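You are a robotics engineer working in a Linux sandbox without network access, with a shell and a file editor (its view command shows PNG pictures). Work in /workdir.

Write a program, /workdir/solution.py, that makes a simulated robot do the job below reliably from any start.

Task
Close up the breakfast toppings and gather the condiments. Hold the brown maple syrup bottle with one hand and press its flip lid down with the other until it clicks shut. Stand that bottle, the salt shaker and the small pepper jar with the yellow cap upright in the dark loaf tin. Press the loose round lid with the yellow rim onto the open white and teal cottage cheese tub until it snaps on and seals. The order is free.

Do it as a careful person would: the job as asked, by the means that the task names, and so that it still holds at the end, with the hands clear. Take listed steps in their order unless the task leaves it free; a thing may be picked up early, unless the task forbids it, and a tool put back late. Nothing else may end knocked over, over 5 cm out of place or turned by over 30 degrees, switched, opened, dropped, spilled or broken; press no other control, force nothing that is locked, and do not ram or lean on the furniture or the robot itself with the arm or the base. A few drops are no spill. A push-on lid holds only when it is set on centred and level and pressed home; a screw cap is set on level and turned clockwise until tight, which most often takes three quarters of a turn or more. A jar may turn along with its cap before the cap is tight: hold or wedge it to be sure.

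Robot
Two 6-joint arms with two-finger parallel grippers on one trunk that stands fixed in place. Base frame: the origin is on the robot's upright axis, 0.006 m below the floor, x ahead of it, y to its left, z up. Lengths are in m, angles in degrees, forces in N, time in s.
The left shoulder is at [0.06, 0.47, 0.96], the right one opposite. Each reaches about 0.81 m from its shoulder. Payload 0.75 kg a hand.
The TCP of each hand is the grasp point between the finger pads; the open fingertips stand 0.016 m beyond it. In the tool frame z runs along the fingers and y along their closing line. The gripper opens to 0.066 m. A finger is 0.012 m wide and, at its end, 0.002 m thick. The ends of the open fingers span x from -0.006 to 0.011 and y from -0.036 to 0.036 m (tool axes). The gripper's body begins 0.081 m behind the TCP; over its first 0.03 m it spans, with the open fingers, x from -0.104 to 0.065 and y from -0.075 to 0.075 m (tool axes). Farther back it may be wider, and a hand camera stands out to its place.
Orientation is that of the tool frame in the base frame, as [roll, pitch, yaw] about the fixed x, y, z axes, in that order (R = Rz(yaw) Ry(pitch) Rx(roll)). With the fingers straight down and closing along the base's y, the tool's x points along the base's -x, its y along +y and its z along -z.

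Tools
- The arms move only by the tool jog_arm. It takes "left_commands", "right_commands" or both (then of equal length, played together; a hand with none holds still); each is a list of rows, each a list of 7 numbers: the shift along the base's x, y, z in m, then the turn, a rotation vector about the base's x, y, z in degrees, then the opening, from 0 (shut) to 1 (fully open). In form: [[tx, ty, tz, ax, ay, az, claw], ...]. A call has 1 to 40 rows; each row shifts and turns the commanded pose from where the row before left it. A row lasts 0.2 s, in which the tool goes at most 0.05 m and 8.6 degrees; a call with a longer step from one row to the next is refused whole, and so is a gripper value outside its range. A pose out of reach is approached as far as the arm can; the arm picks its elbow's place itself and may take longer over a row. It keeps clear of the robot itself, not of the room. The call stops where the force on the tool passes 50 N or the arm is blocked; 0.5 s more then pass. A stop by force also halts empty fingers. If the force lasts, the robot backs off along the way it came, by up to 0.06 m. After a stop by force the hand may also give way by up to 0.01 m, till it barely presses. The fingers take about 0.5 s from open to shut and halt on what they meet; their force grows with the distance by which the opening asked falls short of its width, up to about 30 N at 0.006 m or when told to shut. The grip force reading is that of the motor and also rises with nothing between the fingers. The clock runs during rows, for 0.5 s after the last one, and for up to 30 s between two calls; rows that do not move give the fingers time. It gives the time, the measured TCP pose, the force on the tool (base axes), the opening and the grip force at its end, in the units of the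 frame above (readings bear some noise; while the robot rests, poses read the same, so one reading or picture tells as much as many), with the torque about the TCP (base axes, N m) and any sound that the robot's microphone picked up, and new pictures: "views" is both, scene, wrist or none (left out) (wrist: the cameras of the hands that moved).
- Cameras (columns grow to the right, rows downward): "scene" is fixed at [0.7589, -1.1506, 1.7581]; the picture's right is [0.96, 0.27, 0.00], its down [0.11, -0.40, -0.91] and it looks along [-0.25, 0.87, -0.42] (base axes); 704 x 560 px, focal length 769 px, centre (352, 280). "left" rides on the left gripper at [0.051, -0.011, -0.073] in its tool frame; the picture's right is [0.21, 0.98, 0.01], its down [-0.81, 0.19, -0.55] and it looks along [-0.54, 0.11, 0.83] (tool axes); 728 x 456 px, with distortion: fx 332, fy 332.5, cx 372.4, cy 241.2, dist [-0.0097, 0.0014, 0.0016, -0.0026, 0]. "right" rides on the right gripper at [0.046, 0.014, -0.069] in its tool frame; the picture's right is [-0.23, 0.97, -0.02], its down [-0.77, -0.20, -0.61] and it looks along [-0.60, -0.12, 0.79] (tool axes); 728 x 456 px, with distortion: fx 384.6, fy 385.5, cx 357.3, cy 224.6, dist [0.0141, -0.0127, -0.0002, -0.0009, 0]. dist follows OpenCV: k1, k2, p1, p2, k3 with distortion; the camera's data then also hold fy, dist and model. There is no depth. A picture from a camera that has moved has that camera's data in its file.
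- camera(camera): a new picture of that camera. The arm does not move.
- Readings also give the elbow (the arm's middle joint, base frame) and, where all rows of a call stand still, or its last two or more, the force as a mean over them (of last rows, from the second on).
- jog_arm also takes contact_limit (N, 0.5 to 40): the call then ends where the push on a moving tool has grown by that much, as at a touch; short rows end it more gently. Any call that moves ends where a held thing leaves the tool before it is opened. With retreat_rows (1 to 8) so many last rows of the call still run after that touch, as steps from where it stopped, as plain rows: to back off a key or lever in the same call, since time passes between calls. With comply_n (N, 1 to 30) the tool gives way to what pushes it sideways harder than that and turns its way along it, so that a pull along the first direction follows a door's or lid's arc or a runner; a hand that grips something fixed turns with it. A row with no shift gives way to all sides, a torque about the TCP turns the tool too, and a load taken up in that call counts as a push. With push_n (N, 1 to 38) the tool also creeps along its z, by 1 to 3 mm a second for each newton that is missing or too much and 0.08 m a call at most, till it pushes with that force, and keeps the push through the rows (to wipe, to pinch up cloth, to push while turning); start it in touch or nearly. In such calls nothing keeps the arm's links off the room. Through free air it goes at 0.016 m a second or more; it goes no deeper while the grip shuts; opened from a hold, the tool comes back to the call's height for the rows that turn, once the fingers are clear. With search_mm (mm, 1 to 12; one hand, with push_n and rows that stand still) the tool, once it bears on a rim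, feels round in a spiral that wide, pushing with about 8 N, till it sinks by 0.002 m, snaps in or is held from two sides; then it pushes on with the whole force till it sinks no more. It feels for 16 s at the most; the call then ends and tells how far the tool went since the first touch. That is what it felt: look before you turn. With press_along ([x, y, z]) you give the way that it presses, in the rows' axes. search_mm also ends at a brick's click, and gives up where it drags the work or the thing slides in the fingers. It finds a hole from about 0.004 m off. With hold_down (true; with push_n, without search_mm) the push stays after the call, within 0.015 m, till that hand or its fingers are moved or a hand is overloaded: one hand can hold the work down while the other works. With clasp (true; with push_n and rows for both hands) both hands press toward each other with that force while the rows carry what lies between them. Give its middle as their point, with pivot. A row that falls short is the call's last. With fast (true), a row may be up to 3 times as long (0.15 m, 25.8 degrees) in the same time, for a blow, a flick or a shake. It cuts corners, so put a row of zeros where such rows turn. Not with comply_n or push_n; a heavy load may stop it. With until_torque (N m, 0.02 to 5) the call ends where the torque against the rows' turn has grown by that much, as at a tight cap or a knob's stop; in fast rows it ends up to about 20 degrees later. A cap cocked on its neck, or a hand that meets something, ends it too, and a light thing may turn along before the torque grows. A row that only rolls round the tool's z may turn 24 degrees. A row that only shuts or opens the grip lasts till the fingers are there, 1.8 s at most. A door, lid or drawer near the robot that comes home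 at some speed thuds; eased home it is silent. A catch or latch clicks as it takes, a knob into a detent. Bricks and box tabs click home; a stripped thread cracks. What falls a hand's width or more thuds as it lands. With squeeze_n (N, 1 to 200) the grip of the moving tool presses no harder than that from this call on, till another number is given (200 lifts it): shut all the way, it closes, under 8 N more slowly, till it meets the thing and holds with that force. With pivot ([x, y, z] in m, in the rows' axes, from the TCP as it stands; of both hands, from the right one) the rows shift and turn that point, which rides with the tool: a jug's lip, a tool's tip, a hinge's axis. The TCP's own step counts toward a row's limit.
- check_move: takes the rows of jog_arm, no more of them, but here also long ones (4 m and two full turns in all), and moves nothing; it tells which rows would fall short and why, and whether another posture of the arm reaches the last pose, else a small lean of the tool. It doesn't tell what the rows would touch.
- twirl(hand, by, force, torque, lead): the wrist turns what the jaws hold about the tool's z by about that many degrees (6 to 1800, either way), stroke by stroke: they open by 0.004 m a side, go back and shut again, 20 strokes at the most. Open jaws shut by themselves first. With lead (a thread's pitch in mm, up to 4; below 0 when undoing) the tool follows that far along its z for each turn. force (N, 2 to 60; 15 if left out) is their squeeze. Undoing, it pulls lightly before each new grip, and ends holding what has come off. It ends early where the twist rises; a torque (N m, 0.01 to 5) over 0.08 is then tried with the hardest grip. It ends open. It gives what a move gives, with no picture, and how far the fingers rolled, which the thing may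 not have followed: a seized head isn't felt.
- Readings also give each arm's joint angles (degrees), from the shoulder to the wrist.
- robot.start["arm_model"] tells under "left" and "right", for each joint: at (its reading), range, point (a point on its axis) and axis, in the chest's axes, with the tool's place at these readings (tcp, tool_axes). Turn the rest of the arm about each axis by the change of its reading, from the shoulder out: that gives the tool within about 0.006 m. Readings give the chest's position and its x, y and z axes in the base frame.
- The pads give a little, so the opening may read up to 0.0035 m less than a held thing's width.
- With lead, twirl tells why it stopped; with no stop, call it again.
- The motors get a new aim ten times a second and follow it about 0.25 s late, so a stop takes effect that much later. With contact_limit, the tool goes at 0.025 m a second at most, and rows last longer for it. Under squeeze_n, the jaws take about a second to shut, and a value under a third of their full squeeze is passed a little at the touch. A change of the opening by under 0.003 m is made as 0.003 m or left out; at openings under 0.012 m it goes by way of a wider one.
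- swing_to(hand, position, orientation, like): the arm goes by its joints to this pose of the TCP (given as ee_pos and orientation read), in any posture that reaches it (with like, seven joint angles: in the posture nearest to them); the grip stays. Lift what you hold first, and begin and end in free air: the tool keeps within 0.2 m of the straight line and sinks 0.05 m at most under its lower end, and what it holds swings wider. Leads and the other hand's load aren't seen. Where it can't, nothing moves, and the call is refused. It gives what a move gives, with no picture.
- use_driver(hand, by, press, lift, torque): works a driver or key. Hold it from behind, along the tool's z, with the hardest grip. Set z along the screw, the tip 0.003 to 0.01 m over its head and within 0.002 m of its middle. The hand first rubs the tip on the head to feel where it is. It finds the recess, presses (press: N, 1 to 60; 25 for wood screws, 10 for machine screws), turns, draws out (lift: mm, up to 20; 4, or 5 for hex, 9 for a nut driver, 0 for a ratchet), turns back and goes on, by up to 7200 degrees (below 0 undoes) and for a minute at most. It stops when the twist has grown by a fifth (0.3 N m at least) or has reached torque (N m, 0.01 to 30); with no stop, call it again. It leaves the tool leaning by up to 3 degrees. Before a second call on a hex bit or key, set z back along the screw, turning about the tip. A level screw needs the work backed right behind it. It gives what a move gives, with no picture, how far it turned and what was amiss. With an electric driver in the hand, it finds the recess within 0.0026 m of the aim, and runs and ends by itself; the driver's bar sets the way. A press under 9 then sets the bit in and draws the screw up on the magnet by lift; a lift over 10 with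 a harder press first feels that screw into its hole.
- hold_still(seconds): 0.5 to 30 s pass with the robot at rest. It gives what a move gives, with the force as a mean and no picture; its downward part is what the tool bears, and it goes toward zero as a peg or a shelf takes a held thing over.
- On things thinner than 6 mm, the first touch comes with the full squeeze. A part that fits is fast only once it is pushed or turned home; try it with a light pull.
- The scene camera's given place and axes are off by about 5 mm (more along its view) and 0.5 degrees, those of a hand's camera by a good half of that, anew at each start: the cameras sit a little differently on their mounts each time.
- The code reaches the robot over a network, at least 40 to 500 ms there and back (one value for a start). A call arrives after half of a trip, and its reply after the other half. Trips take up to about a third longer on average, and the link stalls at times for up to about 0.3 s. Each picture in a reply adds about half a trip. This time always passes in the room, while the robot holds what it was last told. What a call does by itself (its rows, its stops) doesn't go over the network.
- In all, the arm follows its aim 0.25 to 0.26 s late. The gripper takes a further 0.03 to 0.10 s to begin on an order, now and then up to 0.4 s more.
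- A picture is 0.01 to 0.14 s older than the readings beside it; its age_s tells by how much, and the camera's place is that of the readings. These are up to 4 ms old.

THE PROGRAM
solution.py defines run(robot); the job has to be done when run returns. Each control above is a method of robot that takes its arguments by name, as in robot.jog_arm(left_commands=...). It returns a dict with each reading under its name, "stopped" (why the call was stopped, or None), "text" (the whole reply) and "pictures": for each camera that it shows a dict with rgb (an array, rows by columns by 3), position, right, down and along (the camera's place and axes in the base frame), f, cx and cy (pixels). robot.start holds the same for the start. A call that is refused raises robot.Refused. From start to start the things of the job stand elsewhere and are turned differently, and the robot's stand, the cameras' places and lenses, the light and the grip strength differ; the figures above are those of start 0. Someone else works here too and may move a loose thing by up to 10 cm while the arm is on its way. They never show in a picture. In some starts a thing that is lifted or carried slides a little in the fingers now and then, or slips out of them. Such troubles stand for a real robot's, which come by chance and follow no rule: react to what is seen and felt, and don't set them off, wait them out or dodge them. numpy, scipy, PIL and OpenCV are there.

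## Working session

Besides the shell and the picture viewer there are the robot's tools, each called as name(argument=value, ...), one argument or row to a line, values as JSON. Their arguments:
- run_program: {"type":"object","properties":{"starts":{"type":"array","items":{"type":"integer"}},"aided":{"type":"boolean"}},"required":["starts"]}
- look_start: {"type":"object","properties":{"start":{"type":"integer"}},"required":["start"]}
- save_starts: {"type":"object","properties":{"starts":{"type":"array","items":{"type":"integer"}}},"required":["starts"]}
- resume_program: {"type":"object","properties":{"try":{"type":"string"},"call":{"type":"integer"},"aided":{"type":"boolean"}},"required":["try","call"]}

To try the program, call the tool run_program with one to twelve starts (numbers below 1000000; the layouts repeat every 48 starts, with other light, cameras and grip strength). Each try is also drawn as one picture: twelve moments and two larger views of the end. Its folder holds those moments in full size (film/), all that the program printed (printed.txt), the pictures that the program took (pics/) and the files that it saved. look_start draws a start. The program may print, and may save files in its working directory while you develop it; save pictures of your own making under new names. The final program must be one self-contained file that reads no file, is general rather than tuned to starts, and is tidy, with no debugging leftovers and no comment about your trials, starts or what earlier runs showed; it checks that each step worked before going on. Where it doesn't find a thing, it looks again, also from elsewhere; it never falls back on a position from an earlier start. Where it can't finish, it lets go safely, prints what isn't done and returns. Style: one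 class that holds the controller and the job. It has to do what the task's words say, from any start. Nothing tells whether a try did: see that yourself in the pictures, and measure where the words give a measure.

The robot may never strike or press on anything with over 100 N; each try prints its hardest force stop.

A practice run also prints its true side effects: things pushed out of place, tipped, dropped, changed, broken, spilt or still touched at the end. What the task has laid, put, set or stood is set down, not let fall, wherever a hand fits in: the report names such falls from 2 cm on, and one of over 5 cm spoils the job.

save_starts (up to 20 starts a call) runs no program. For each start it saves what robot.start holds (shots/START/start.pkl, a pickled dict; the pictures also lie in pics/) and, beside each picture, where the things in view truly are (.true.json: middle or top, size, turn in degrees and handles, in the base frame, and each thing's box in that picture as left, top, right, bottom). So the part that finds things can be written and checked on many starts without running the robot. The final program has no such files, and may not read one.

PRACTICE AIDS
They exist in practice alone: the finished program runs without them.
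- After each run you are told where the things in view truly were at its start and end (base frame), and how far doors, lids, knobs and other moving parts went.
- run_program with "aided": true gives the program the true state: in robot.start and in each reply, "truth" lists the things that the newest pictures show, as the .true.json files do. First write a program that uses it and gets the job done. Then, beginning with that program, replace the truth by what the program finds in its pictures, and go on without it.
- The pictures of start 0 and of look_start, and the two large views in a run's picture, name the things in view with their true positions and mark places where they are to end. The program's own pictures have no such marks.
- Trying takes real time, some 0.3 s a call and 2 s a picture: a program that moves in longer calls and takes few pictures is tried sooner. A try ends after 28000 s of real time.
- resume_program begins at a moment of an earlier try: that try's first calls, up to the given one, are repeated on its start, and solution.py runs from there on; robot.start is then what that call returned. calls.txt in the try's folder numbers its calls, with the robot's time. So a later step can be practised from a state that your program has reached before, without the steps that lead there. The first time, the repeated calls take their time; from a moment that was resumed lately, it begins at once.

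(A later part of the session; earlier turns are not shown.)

View /tmp/m.png

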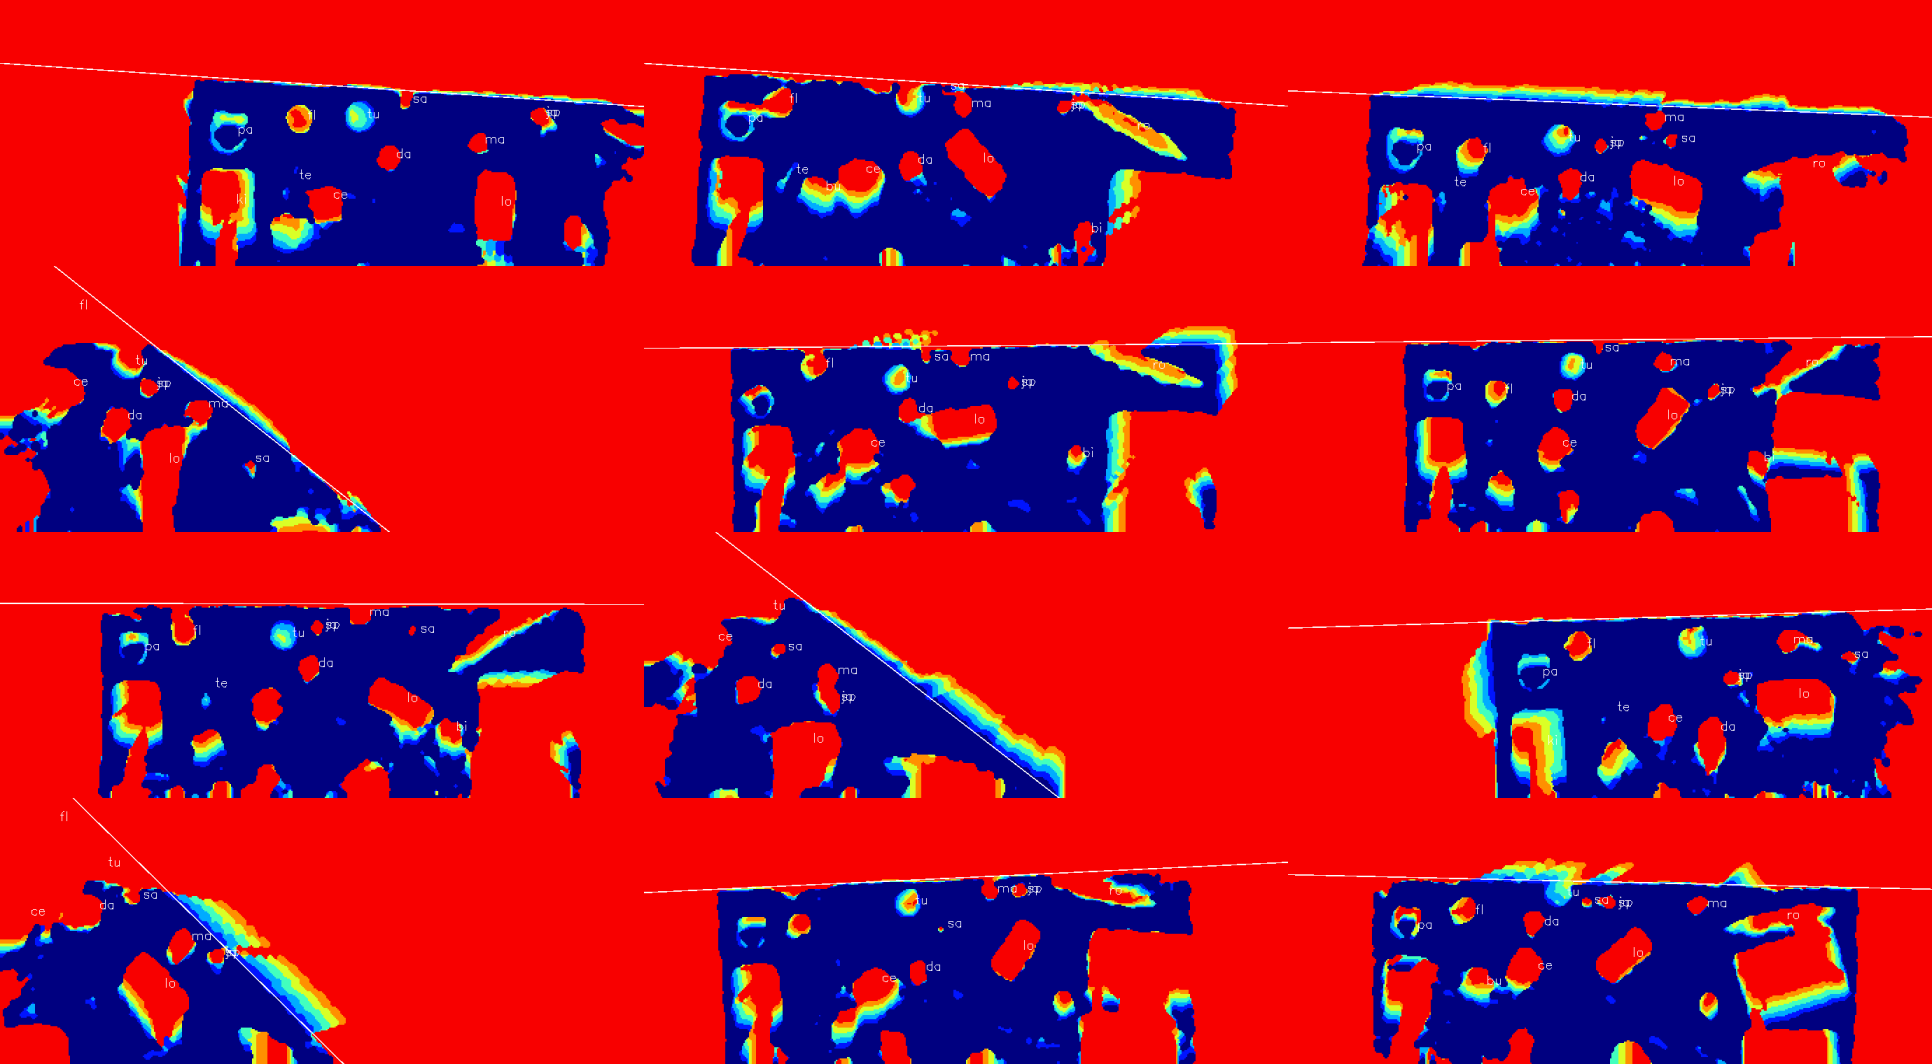

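```bash
cd /workdir; ls; ls dev dev/parts; wc -l dev/parts/*.py; cat dev/build.py; cat dev/parts/00_head.py
```

```text
dev
pics
runs
shots
solution.py
start0
dev:
__pycache__
ba1.py
build.py
caltest.py
caltest2.py
common.py
ed.py
exp.py
fit1.py
gap.py
job.py
kin.py
last.sh
mont.py
off.py
parts
plat.py
plot.py
rec.py
servo.py
servo2.py
servo3.py
vis.py

dev/parts:
00_head.py
10_motion.py
15_body.py
20_calib.py
30_map.py
  159 dev/parts/00_head.py
   88 dev/parts/10_motion.py
   39 dev/parts/15_body.py
  184 dev/parts/20_calib.py
   93 dev/parts/30_map.py
  563 total
import glob,re
P=sorted(glob.glob('/workdir/dev/parts/*.py'))
head=open(P[0]).read(); sec={'CONSTANTS':'','FUNCTIONS':'','INIT':'','BODY':''}
for p in P[1:]:
    cur='BODY'
    for l in open(p):
        m=re.match(r'#(CONSTANTS|FUNCTIONS|INIT|BODY)\s*$',l)
        if m: cur=m.group(1)
        else: sec[cur]+=l
for k in ['CONSTANTS','FUNCTIONS','INIT']: head=head.replace('#'+k+'\n',sec[k])
src=head+sec['BODY']
src=re.sub(r'\n+(?=(def|class) )','\n\n\n',src)
open('/workdir/dev/job.py','w').write(src)
"""Shut the syrup bottle and the cheese tub, and gather the condiments in the loaf tin.

The hand cameras first survey the counter. Its speckled top ties all pictures together, which
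gives the counter's height and the errors of the joints and cameras. Things are found by fitting
their outlines to the pictures, and every move is planned against what has been found.
"""
from itertools import combinations, product
from types import SimpleNamespace

import cv2
import numpy as np
from scipy import ndimage
from scipy.optimize import least_squares
from scipy.spatial.transform import Rotation

HANDS = ("left", "right")
OTHER = {"left": "right", "right": "left"}
SIDE = {"left": 1.0, "right": -1.0}
UP = np.array([0.0, 0.0, 1.0])
DEG = np.pi / 180

# The arms. Joints run from the waist to the wrist's roll.
SHOULDER = {hand: (np.array([0.06, 0.47 * SIDE[hand], 0.96]), np.eye(3)) for hand in HANDS}
UPPER_ARM, FOREARM, HAND, ELBOW_SET = 0.30585, 0.3, 0.1997, 11.23 * DEG
JOINT_LOW = np.array([-150, -95, 22, -168, -99, -168]) * DEG
JOINT_HIGH = np.array([150, 65, 165, 168, 121, 168]) * DEG
JOINT_PLAY = np.array([0, 0.85, 0.36, 0, 0, 0]) * DEG
OPENING, FINGERTIP = 0.066, 0.016

# Unknowns of the calibration with their expected sizes. Each arm has six joint offsets, the sag
# of three joints, the shift and tilt of its foot, and the shift and turn of its camera. The scene
# camera's shift and turn and the counter's height follow.
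ARM_SPREAD = np.r_[np.array([1, 0.7, 1, 3, 3, 3, 0.3, 0.3, 0.2]) * DEG, [0.003] * 3, [0.3 * DEG] * 2,
                   [0.0025] * 3, [0.2 * DEG] * 3]
SPREAD = np.r_[ARM_SPREAD, ARM_SPREAD, [0.007] * 3, [0.5 * DEG] * 3, 0.1]
UNKNOWNS = {"left": slice(0, 20), "right": slice(20, 40), "scene": slice(40, 46)}
USUAL_COUNTER = 0.86
#CONSTANTS

def unit(vector):
    vector = np.asarray(vector, float)
    return vector / np.linalg.norm(vector, axis=-1, keepdims=True)


def wrap(angle):
    return (angle + np.pi) % (2 * np.pi) - np.pi


def heading(angle):
    """Level unit vector(s) at an angle from the base's x axis."""
    return np.stack([np.cos(angle), np.sin(angle), np.zeros_like(angle)], -1)


def bearing(vector):
    return np.arctan2(vector[..., 1], vector[..., 0])


def rot_y(angle):
    c, s = np.cos(angle), np.sin(angle)
    return np.array([[c, 0, s], [0, 1.0, 0], [-s, 0, c]])


def rot_z(angle):
    c, s = np.cos(angle), np.sin(angle)
    return np.array([[c, -s, 0], [s, c, 0], [0, 0, 1.0]])


def rotation(vector):
    return cv2.Rodrigues(np.asarray(vector, float))[0]


def turn_between(start, end):
    return Rotation.from_matrix(end @ start.T).as_rotvec()


def tool_axes(yaw, lean, roll=0.0):
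    """Fingers down, leant forward towards the heading `yaw`, then rolled about themselves."""
    return rot_z(yaw) @ rot_y(np.pi - lean) @ rot_z(roll)


def elbow(shoulder, q):
    return shoulder[0] + UPPER_ARM * shoulder[1] @ rot_z(q[0]) @ rot_y(q[1] + ELBOW_SET)[:, 2]


def forward(shoulder, q):
    """Position and axes of the tool at the joint angles q."""
    forearm = shoulder[1] @ rot_z(q[0]) @ rot_y(q[1] + q[2])
    axes = forearm @ rot_z(q[3]) @ rot_y(q[4]) @ rot_z(q[5])
    return elbow(shoulder, q) + FOREARM * forearm[:, 2] + HAND * axes[:, 2], axes


def inverse(shoulder, position, axes, bend=1):
    """Joint angles for a tool pose with the wrist bent to the side `bend`, or None."""
    wrist = (position - HAND * axes[:, 2] - shoulder[0]) @ shoulder[1]
    cosine = (wrist @ wrist - UPPER_ARM**2 - FOREARM**2) / (2 * UPPER_ARM * FOREARM)
    if abs(cosine) > 1:
        return None
    fold = np.arccos(cosine)
    lift = np.arctan2(np.hypot(*wrist[:2]), wrist[2]) - np.arctan2(
        FOREARM * np.sin(fold), UPPER_ARM + FOREARM * cosine)
    m = (shoulder[1] @ rot_z(bearing(wrist)) @ rot_y(lift + fold)).T @ axes
    s = np.sign(bend)
    q = np.array([bearing(wrist), lift - ELBOW_SET, fold + ELBOW_SET,
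                  np.arctan2(s * m[1, 2], s * m[0, 2]), s * np.arccos(min(m[2, 2], 1.0)),
                  np.arctan2(s * m[2, 1], -s * m[2, 0])])
    return q if (q > JOINT_LOW).all() and (q < JOINT_HIGH).all() else None


def project(view, points):
    """Pixels (column, row) of points of the base frame; far outside for what is out of sight."""
    local = (points - view.position) @ view.axes
    depth = np.maximum(local[..., 2], 1e-4)
    x, y = np.clip(local[..., 0] / depth, -1.7, 1.7), np.clip(local[..., 1] / depth, -1.2, 1.2)
    k1, k2, p1, p2, k3 = view.distortion
    r = x * x + y * y
    radial = 1 + r * (k1 + r * (k2 + r * k3))
    return np.stack([x * radial + 2 * p1 * x * y + p2 * (r + 2 * x * x),
                     y * radial + p1 * (r + 2 * y * y) + 2 * p2 * x * y],
                    -1) * view.lens.diagonal()[:2] + view.lens[:2, 2]


def rays(view, pixels):
    """Unit directions in the base frame along which pixels look."""
    pixels = np.asarray(pixels, float).reshape(-1, 1, 2)
    flat = cv2.undistortPoints(pixels, view.lens, view.distortion).reshape(-1, 2)
    return unit(np.c_[flat, np.ones(len(flat))]) @ view.axes.T


def on_level(origin, directions, height):
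    """Where rays meet a level plane."""
    return origin + directions * (height - origin[..., 2:]) / directions[..., 2:]


def level_grid(low, high, step, height):
    x, y = np.meshgrid(np.arange(low[0], high[0], step), np.arange(low[1], high[1], step),
                       indexing="ij")
    return np.stack([x, y, np.full_like(x, height)], -1)


def sample(image, pixels):
    """The image at a two-dimensional array of pixels; zero outside."""
    return cv2.remap(image, pixels.astype(np.float32), None, cv2.INTER_LINEAR)

#FUNCTIONS

class Job:
    """The controller of both arms and the job that they do."""

    def __init__(self, robot):
        self.robot = robot
        self.reading = robot.start
        self.aim = {hand: self.joints(hand) for hand in HANDS}
        self.play = {hand: np.zeros(6) for hand in HANDS}
        self.opening = {hand: min(robot.start[hand + "_width"], OPENING) for hand in HANDS}
        self.errors = np.zeros(len(SPREAD))
        self.shoulder = dict(SHOULDER)
        self.views = []
        self.ties = []
#INIT
```

```bash
cd /workdir/dev; cat parts/10_motion.py parts/15_body.py
```

```text
    # ---------------------------------------------------------------- moving the arms

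    def joints(self, hand):
        """The joint angles as read, counted the same way for both arms."""
        q = np.delete(self.reading[hand + "_joint angles"], 2) * DEG
        q[[0, 3, 5]] *= -SIDE[hand]
        return q

    def posture(self, hand):
        """The true joint angles."""
        q = self.joints(hand)
        return q + self.joint_errors(hand, q)

    def pose(self, hand):
        return forward(self.shoulder[hand], self.posture(hand))

    def rows_for(self, hand, path):
        """Rows that lead through true postures, allowing for the joints' sag and sticking."""
        last = self.posture(hand)
        sag = self.aim[hand] - self.joints(hand) - self.play[hand]
        rows = []
        for q in path:
            moving = np.abs(q - last) > 0.08 * DEG
            self.play[hand] = np.where(moving, np.sign(q - last) * JOINT_PLAY, self.play[hand])
            last = np.where(moving, q, last)
            aim = q - self.joint_errors(hand, q) + sag + self.play[hand]
            here, here_axes = forward(SHOULDER[hand], self.aim[hand])
            there, there_axes = forward(SHOULDER[hand], aim)
            step = np.r_[there - here, turn_between(here_axes, there_axes) / DEG]
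            parts = 1 + int(max(np.linalg.norm(step[:3]) / 0.049, np.linalg.norm(step[3:]) / 8.4))
            rows += [[*map(float, step / parts), self.opening[hand] / OPENING]] * parts
            self.aim[hand] = aim
        return rows

    def follow(self, paths, rest=0, **options):
        """Play paths of postures, one for each hand that moves. True if they ran to their end."""
        rows = {hand: self.rows_for(hand, path) for hand, path in paths.items()}
        count = max(max(map(len, rows.values())) + rest, 1)
        for hand, own in rows.items():
            own += [[0.0] * 6 + [self.opening[hand] / OPENING]] * (count - len(own))
        for first in range(0, count, 40):
            commands = {hand + "_commands": own[first:first + 40] for hand, own in rows.items()}
            self.reading = self.robot.jog_arm(**commands, **options)
            if self.reading["stopped"] or "out of reach" in self.reading["text"]:
                for hand in paths:
                    self.forget_aim(hand)
                return False
        return True

    def forget_aim(self, hand):
        """Start over from the readings after the robot has changed its aim by itself."""
        self.aim[hand], self.play[hand] = self.joints(hand), np.zeros(6)

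    def joint_path(self, hand, start, end, step=0.04):
        """Postures evenly spaced in the joints, at most `step` of tool travel apart."""
        poses = [forward(self.shoulder[hand], q) for q in np.linspace(start, end, 9)]
        travel = max(max(np.linalg.norm(b[0] - a[0]), 0.32 * np.linalg.norm(turn_between(a[1], b[1])))
                     for a, b in zip(poses, poses[1:]))
        return list(np.linspace(start, end, 2 + int(8 * travel / step))[1:])

    def straight_path(self, hand, start, position, axes=None, step=0.02):
        """Postures along a straight line of the tool, or None where the arm cannot follow it."""
        here, here_axes = forward(self.shoulder[hand], start)
        turn = np.zeros(3) if axes is None else turn_between(here_axes, axes)
        count = 1 + int(max(np.linalg.norm(position - here), 0.2 * np.linalg.norm(turn)) / step)
        path = [start]
        for part in np.arange(1, count + 1) / count:
            q = inverse(self.shoulder[hand], here + part * (position - here), rotation(part * turn) @ here_axes, start[4])
            if q is None or np.abs(q - path[-1]).max() > 30 * DEG:
                return None
            path.append(q)
        return path[1:]

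    def settle(self, hand, q, tolerance=0.0012):
        """Nudge the arm until it stands in the posture q."""
        position, axes = forward(self.shoulder[hand], q)
        for _ in range(4):
            here, here_axes = self.pose(hand)
            if (np.linalg.norm(here - position) < tolerance
                    and np.linalg.norm(turn_between(here_axes, axes)) < 10 * tolerance):
                return
            self.follow({hand: [q]})

    def set_fingers(self, hand, opening, rest=3, **options):
        self.opening[hand] = float(np.clip(opening, 0, OPENING))
        self.follow({hand: []}, rest, **options)
        return self.reading[hand + "_width"]
#CONSTANTS

# The hand as balls (x, y, z, radius) in the tool frame. A finger is given by cross-sections: z, its
# span in x and its span in y from the pad outwards.
FINGER = np.array([
    (x, (inner + outer) / 2, z, (outer - inner) / 2 + 0.0008)
    for z, low, high, inner, outer in (
        (0.014, -0.004, 0.008, 0.0, 0.003), (0.008, -0.007, 0.010, 0.001, 0.006),
        (0.0, -0.011, 0.012, 0.002, 0.009), (-0.012, -0.017, 0.015, 0.003, 0.014),
        (-0.027, -0.025, 0.019, 0.004, 0.021), (-0.045, -0.034, 0.023, 0.004, 0.027),
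        (-0.064, -0.030, 0.018, 0.003, 0.024))
    for x in np.linspace(low + (outer - inner) / 2, high - (outer - inner) / 2, 3)])
PALM = np.array(
    [(x, y, -0.086, 0.017) for x in (-0.021, 0.008) for y in np.linspace(-0.064, 0.064, 6)]
    + [(x, y, z, 0.018) for x, z in ((-0.092, -0.111), (-0.066, -0.121)) for y in (-0.012, 0.012)]
    + [(-0.006, 0.0, z, 0.037) for z in (-0.122, -0.16, -0.2)])
#INIT
        self.mount = {}
        for hand in HANDS:
            position, axes = forward(SHOULDER[hand], self.joints(hand))
            self.mount[hand] = (robot.start["pictures"][hand]["position"] - position) @ axes
#BODY

    def hand_balls(self, hand, opening):
        """Both fingers, the camera and the palm, in the tool frame."""
        finger = FINGER + [0, opening / 2, 0, 0]
        camera = [*(self.mount[hand] + [0.005, 0, -0.008]), 0.015]
        return np.vstack([finger, finger * [1, -1, 1, 1], camera, PALM])

    def arm_balls(self, hand, q, opening):
        """The hand, the forearm, the upper arm and the arm's foot, in the base frame."""
        shoulder = self.shoulder[hand]
        position, axes = forward(shoulder, q)
        balls, bend = self.hand_balls(hand, opening), elbow(shoulder, q)
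        balls[:, :3] = position + balls[:, :3] @ axes.T
        parts = np.arange(1, 7)[:, None] / 6
        forearm = balls[-1] + parts * ([*bend, 0.045] - balls[-1])
        upper = forearm[-1] + parts * ([*shoulder[0], 0.06] - forearm[-1])
        return np.vstack([balls, forearm, upper, [*(shoulder[0] - 0.09 * UP), 0.085]])
```

```bash
cd /workdir/dev; cat parts/20_calib.py parts/30_map.py
```

```text
    # ---------------------------------------------------------------- pictures and calibration

    @property
    def counter(self):
        return USUAL_COUNTER + self.errors[-1]

    def joint_errors(self, hand, q, errors=None):
        """By how much the true joint angles exceed those that are read."""
        e = (self.errors if errors is None else errors)[UNKNOWNS[hand]]
        upper, fore = np.sin(q[1] + ELBOW_SET), np.sin(q[1] + q[2])
        wrist = fore * np.cos(q[3]) * np.cos(q[4]) + np.cos(q[1] + q[2]) * np.sin(q[4])
        return e[:6] + [0, e[6] * (upper + 0.6 * fore), e[7] * fore, 0, e[8] * wrist, 0]

    @staticmethod
    def true_shoulder(hand, errors):
        e = errors[UNKNOWNS[hand]]
        return SHOULDER[hand][0] + e[9:12], rotation([e[12], e[13], 0])

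    def camera_pose(self, view, errors):
        """Where a picture was truly taken from, given the calibration `errors`."""
        e = errors[UNKNOWNS[view.camera]]
        position, axes = view.told
        if view.camera != "scene":
            q = view.joints[view.camera]
            read_at, read_axes = forward(SHOULDER[view.camera], q)
            true_at, true_axes = forward(self.true_shoulder(view.camera, errors),
                                         q + self.joint_errors(view.camera, q, errors))
            turn = true_axes @ read_axes.T
            position, axes = true_at + turn @ (position - read_at), turn @ axes
        return position + axes @ e[-6:-3], axes @ rotation(e[-3:])

    def add_view(self, camera, picture):
        axes = np.array([picture["right"], picture["down"], picture["along"]]).T
        view = SimpleNamespace(
            camera=camera, rgb=np.ascontiguousarray(picture["rgb"], np.uint8), number=len(self.views),
            told=(np.array(picture["position"], float), Rotation.from_matrix(axes).as_matrix()),
            lens=np.array([[picture["f"], 0, picture["cx"] - 0.5],
                           [0, picture.get("fy", picture["f"]), picture["cy"] - 0.5], [0, 0, 1]]),
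            distortion=np.array(picture.get("dist", np.zeros(5)), float),
            joints={hand: self.joints(hand) for hand in HANDS},
            widths={hand: self.reading[hand + "_width"] for hand in HANDS})
        view.position, view.axes = self.camera_pose(view, self.errors)
        self.views.append(view)
        return view

    def free_range(self, view):
        """How far a picture sees before an arm is in the way, for every fourth row and column."""
        rows, columns = np.mgrid[0:view.rgb.shape[0]:4, 0:view.rgb.shape[1]:4]
        sights = rays(view, np.stack([columns, rows], -1)).astype(np.float32)
        free = np.full(len(sights), 9, np.float32)
        for hand, q in view.joints.items():
            for ball in self.arm_balls(hand, q + self.joint_errors(hand, q), view.widths[hand]):
                distance = np.linalg.norm(ball[:3] - view.position)
                if distance > 1.2 * ball[3]:
                    width = np.arcsin(1.15 * ball[3] / distance) + 1.2 * DEG
                    behind = sights @ (ball[:3] - view.position) > distance * np.cos(width)
                    free[behind & (free > distance)] = distance
        return cv2.morphologyEx(free.reshape(rows.shape), cv2.MORPH_OPEN, np.ones((5, 5)))

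    def find_speckles(self, view):
        """Feature points of a picture, found after it is redrawn as the counter from above."""
        if view.camera == "scene":
            step, low, high = 0.002, (0.19, -0.9), (1.0, 0.9)
        else:
            reach = np.clip(1.4 * (view.position[2] - self.counter), 0.25, 0.5)
            step, low, high = 0.0012, view.position[:2] - reach, view.position[:2] + reach
            low[0], high[0] = max(low[0], 0.19), max(high[0], 0.3)
        grid = level_grid(low, high, step, self.counter)
        grey = sample(cv2.cvtColor(view.rgb, cv2.COLOR_RGB2GRAY), project(view, grid))
        mask = cv2.erode((cv2.medianBlur(grey, 9) > 55).astype(np.uint8), np.ones((11, 11)))
        sift = cv2.SIFT_create(2000, contrastThreshold=0.012, enable_precise_upscale=True)
        points = list({point.pt: point for point in sift.detect(grey, mask)}.values())
        for point in points:
            point.angle = 0
        points, view.looks = sift.compute(grey, points) if points else ((), None)
        view.spots = np.array([point.pt[::-1] for point in points]).reshape(-1, 2) * step + low
        spots = np.c_[view.spots, np.full(len(points), self.counter)]
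        view.sights = unit(spots - view.position) @ view.axes

    def tie(self, view, earlier, slack):
        """Record the speckles that a picture shares with earlier ones."""
        self.find_speckles(view)
        for old in earlier:
            if min(len(view.spots), len(old.spots)) < 15:
                continue
            unlike = ((view.looks**2).sum(1)[:, None] + (old.looks**2).sum(1)
                      - 2 * view.looks @ old.looks.T)
            a, b = view.spots.astype(np.float32), old.spots.astype(np.float32)
            unlike[(a**2).sum(1)[:, None] + (b**2).sum(1) - 2 * a @ b.T > slack**2] = 1e6
            rows, best = np.arange(len(a)), unlike.argmin(1)
            first = unlike[rows, best]
            mutual = first <= unlike.min(0)[best]
            unlike[rows, best] = 1e6
            rows = rows[mutual & (first < 0.6 * unlike.min(1)) & (first < 80000)]
            if len(rows) < 15:
                continue
            _, fits = cv2.findHomography(a[rows], b[best[rows]], cv2.RANSAC, 0.0015)
            rows = rows[fits.ravel() > 0]
            if len(rows) >= 15 and a[rows].std(0).max() > 0.025:
                rows = rows[np.linspace(0, len(rows) - 1, min(len(rows), 50)).astype(int)]
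                self.ties.append((view, old, view.sights[rows], old.sights[best[rows]]))

    def calibrate(self, tolerances=(2, 1, 1)):
        """Find the errors that make tied speckles fall on the same spot of the counter."""
        count = len(SPREAD)
        for tolerance in tolerances:
            normal, gradient = np.diag(SPREAD**-2.0), self.errors / SPREAD**2
            slopes = [self.camera_slopes(view) for view in self.views]
            for a, b, sights_a, sights_b in self.ties:
                miss, jacobian, spread = 0, 0, 0.0002**2 * np.eye(2)
                for sign, view, sights in ((1, a, sights_a), (-1, b, sights_b)):
                    ray = sights @ view.axes.T
                    spot = on_level(view.position, ray, self.counter)
                    arm, run = spot - view.position, ray[:, :2] / ray[:, 2:]
                    shift = np.concatenate([np.tile(np.eye(2), (len(ray), 1, 1)), -run[..., None]], 2)
                    slope = np.concatenate([shift, np.cross(arm[:, None], shift)], 2) @ slopes[view.number]
                    slope[..., -1] = run
                    miss, jacobian = miss + sign * spot[:, :2], jacobian + sign * slope
                    blur = 0.7 * np.linalg.norm(arm, axis=1) / view.lens[0, 0]
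                    spread = spread + blur[:, None, None]**2 * shift @ shift.transpose(0, 2, 1)
                whiten = np.linalg.inv(np.linalg.cholesky(spread))
                miss = whiten @ miss[..., None]
                trust = (1 + (miss**2).sum(1, keepdims=True) / tolerance**2)**-0.5
                jacobian = (trust * whiten @ jacobian).reshape(-1, count)
                normal += jacobian.T @ jacobian
                gradient += jacobian.T @ (trust * miss).ravel()
            self.errors = self.errors - np.linalg.solve(normal, gradient)
            for view in self.views:
                view.position, view.axes = self.camera_pose(view, self.errors)
        self.shoulder = {hand: self.true_shoulder(hand, self.errors) for hand in HANDS}

    def camera_slopes(self, view):
        """How the shift and turn of a camera depend on each unknown of the calibration."""
        slopes, step = np.zeros((6, len(SPREAD))), 1e-5
        for index in range(len(SPREAD))[UNKNOWNS[view.camera]]:
            errors = self.errors.copy()
            errors[index] += step
            position, axes = self.camera_pose(view, errors)
            turn = axes @ view.axes.T
            slopes[:, index] = np.r_[position - view.position, turn[2, 1], turn[0, 2], turn[1, 0]] / step
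        return slopes

    def calibrate_anew(self):
        """Calibrate roughly, then tie the pictures again as they look with that correction."""
        for slack, tolerances in ((0.2, (100, 50, 20, 10, 5, 2)), (0.02, (3, 2, 1, 1, 1))):
            self.ties = []
            for view in self.views:
                self.tie(view, self.views[:view.number], slack)
            self.calibrate(tolerances)

    def take_pictures(self, hands, scene=False):
        self.follow({hand: [] for hand in hands}, views="both" if scene else "wrist")
        return [self.add_view(*item) for item in self.reading["pictures"].items()]

    def survey(self):
        """Picture the whole counter from above, with the arms sweeping side by side."""
        for item in self.robot.start["pictures"].items():
            self.add_view(*item)
        rise = {}
        for hand in HANDS:
            q, position = self.posture(hand), self.pose(hand)[0]
            self.opening[hand] = OPENING
            rise[hand] = (self.straight_path(hand, q, position + 0.05 * UP)
                          or self.joint_path(hand, q, q - [0, 8 * DEG, 0, 0, 0, 0]))
        self.follow(rise)
        for number, pair in enumerate(zip(SURVEY, SURVEY[::-1])):
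            paths = {}
            for hand, (angle, radius, turn, lean, roll) in zip(HANDS, pair):
                side = SIDE[hand] * DEG
                position = SHOULDER[hand][0] + radius * heading(angle * side)
                position[2] = SURVEY_HEIGHT
                q = inverse(SHOULDER[hand], position, tool_axes((angle + turn) * side, lean * DEG, roll * side))
                paths[hand] = self.joint_path(hand, self.posture(hand), q)
            self.follow(paths)
            self.take_pictures(HANDS, scene=number in (0, len(SURVEY) - 1))
        self.calibrate_anew()
#CONSTANTS

# Survey poses of the left hand: bearing and distance from its shoulder, then turn, lean and roll.
SURVEY = ((-60, 0.3, 0, 30, -100), (-45, 0.3, -60, 30, -100), (-30, 0.2, 0, 30, -100),
          (-10, 0.4, 55, 42, -50), (-15, 0.3, 0, 15, 50), (-50, 0.52, 0, 42, 155), (0, 0.2, 0, 30, 100),
          (45, 0.3, 0, 45, 150), (60, 0.4, 0, 30, 100), (45, 0.2, 0, 15, 50))
SURVEY_HEIGHT = 1.25
#CONSTANTS

# The map of the counter: its corners and the size of a cell. Things that are no part of the job
# are taken to be at most as high as CLUTTER_HEIGHT.
MAP_LOW, MAP_HIGH, CELL, CLUTTER_HEIGHT = np.array([-0.05, -1.15]), np.array([0.9, 1.15]), 0.0025, 0.09
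#FUNCTIONS

def blur(image, width):
    return cv2.GaussianBlur(image, (0, 0), width)


def on_map(layer, points):
    """A layer of the counter's map at any number of points."""
    cells = np.rint((points[..., :2] - MAP_LOW) / CELL).astype(int)
    return layer[cells[..., 0].clip(0, layer.shape[0] - 1), cells[..., 1].clip(0, layer.shape[1] - 1)]

#INIT
        self.grey = {}
        self.clutter = self.inward = self.edge = None
#BODY

    # ---------------------------------------------------------------- the counter

    def find_bare(self, views, grid):
        """For each view, the cells of the map in which it sees the bare counter.

        Those have the counter's colour, and speckles that lie alike in a view from elsewhere.
        """
        layers, window = [], (9, 9)
        for view in views:
            pixels, sight = project(view, grid), unit(grid - view.position).astype(np.float32)
            seen = (sample(self.free_range(view), pixels / 4) > 8) & (sight[..., 2] < -0.3)
            colour = sample(blur(view.rgb.astype(np.float32), 0.6), pixels)
            light = np.log(colour.mean(2) + 20)
            slope = np.array(np.gradient(blur(light, 0.7) - blur(light, 2.5)))
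            slope *= seen / np.sqrt((slope**2).sum(0) + 0.003**2)
            layers.append(SimpleNamespace(seen=seen, slope=slope, run=sight[..., :2] / sight[..., 2:],
                                          colour=cv2.medianBlur(colour, 5), likeness=0 * light))
        for a, b in combinations(layers, 2):
            if (a.seen & b.seen).sum() > 500:
                xx, yy = (cv2.blur(both, window) for both in a.slope * b.slope)
                xy = cv2.blur(a.slope[0] * b.slope[1] + a.slope[1] * b.slope[0], window)
                likeness = (xx + yy - cv2.magnitude(xx - yy, xy)) * (cv2.magnitude(*cv2.split(a.run - b.run)) > 0.2)
                a.likeness, b.likeness = np.maximum(a.likeness, likeness), np.maximum(b.likeness, likeness)
        for camera in UNKNOWNS:
            colours = np.vstack([layer.colour[layer.likeness > 0.6]
                                 for view, layer in zip(views, layers) if view.camera == camera])
            self.grey[camera] = np.median(colours, 0) if len(colours) > 500 else np.full(3, 140, np.float32)
        bare = []
        for view, layer in zip(views, layers):
            tint = layer.colour / self.grey[view.camera]
            fits = ((blur(layer.likeness, 1.5) > 0.38) & (np.ptp(tint, axis=2) < 0.2)
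                    & (np.abs(tint.mean(2) - 0.95) < 0.45))
            bare.append(cv2.morphologyEx(fits.astype(np.uint8), cv2.MORPH_OPEN, np.ones((7, 7))))
        return bare

    def map_counter(self):
        """Find how high things may stand in each cell of the map, and the counter's front edge."""
        grid = level_grid(MAP_LOW, MAP_HIGH, CELL, self.counter)
        bare = self.find_bare(self.views, grid)
        heights = np.full(grid[::2, ::2].shape[:2], CLUTTER_HEIGHT, np.float32)
        for height in np.arange(CLUTTER_HEIGHT - 0.015, -0.001, -0.015):
            points = grid[::2, ::2] + height * UP
            heights[sum(on_map(own, on_level(view.position, points - view.position, self.counter))
                        for view, own in zip(self.views, bare)) > 1] = max(height, 0)
        self.clutter = cv2.resize(cv2.medianBlur(heights, 3), grid.shape[1::-1], interpolation=cv2.INTER_NEAREST)
        self.find_edge(grid)

    def find_edge(self, grid):
        """Find the front edge roughly as the border of the bare cells, then as a step to the dark."""
        labels, _ = ndimage.label(ndimage.binary_opening(self.clutter < 0.001, np.ones((9, 9))))
        spots = grid[labels == np.bincount(labels[labels > 0]).argmax()][::7]
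        angles = np.arange(-60, 61) * DEG
        depths = spots @ heading(angles).T
        edges = np.percentile(depths, 0.5, axis=0)
        best = (depths < edges + 0.03).sum(0).argmax()
        angle, edge = angles[best], edges[best]
        middle = spots[depths[:, best] < edge + 0.01].mean(0)
        for reach in (1, 0.2):
            turns, shifts = (part.ravel() * reach for part in np.mgrid[-1:1:21j, -1:1:21j])
            inward = heading(angle + 2.5 * DEG * turns)[:, None]
            centres = middle + 0.025 * shifts[:, None, None] * inward
            points = centres + np.cross(UP, inward) * np.linspace(-0.7, 0.7, 140)[:, None]
            step = np.zeros(len(points))
            for view in self.views:
                if (view.position - middle) @ heading(angle) > 0:
                    light = np.minimum(view.rgb[..., 1] / self.grey[view.camera][1], 0.9).astype(np.float32)
                    inner, outer = (sample(light, project(view, points + side * (0.001 + 0.002 * reach) * inward))
                                    for side in (1, -1))
                    step += ((inner - outer) * (inner * outer > 0)).sum(1)
            middle, angle = centres[step.argmax(), 0], bearing(inward[step.argmax(), 0])
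        self.inward = heading(angle)
        self.edge = middle @ self.inward
```

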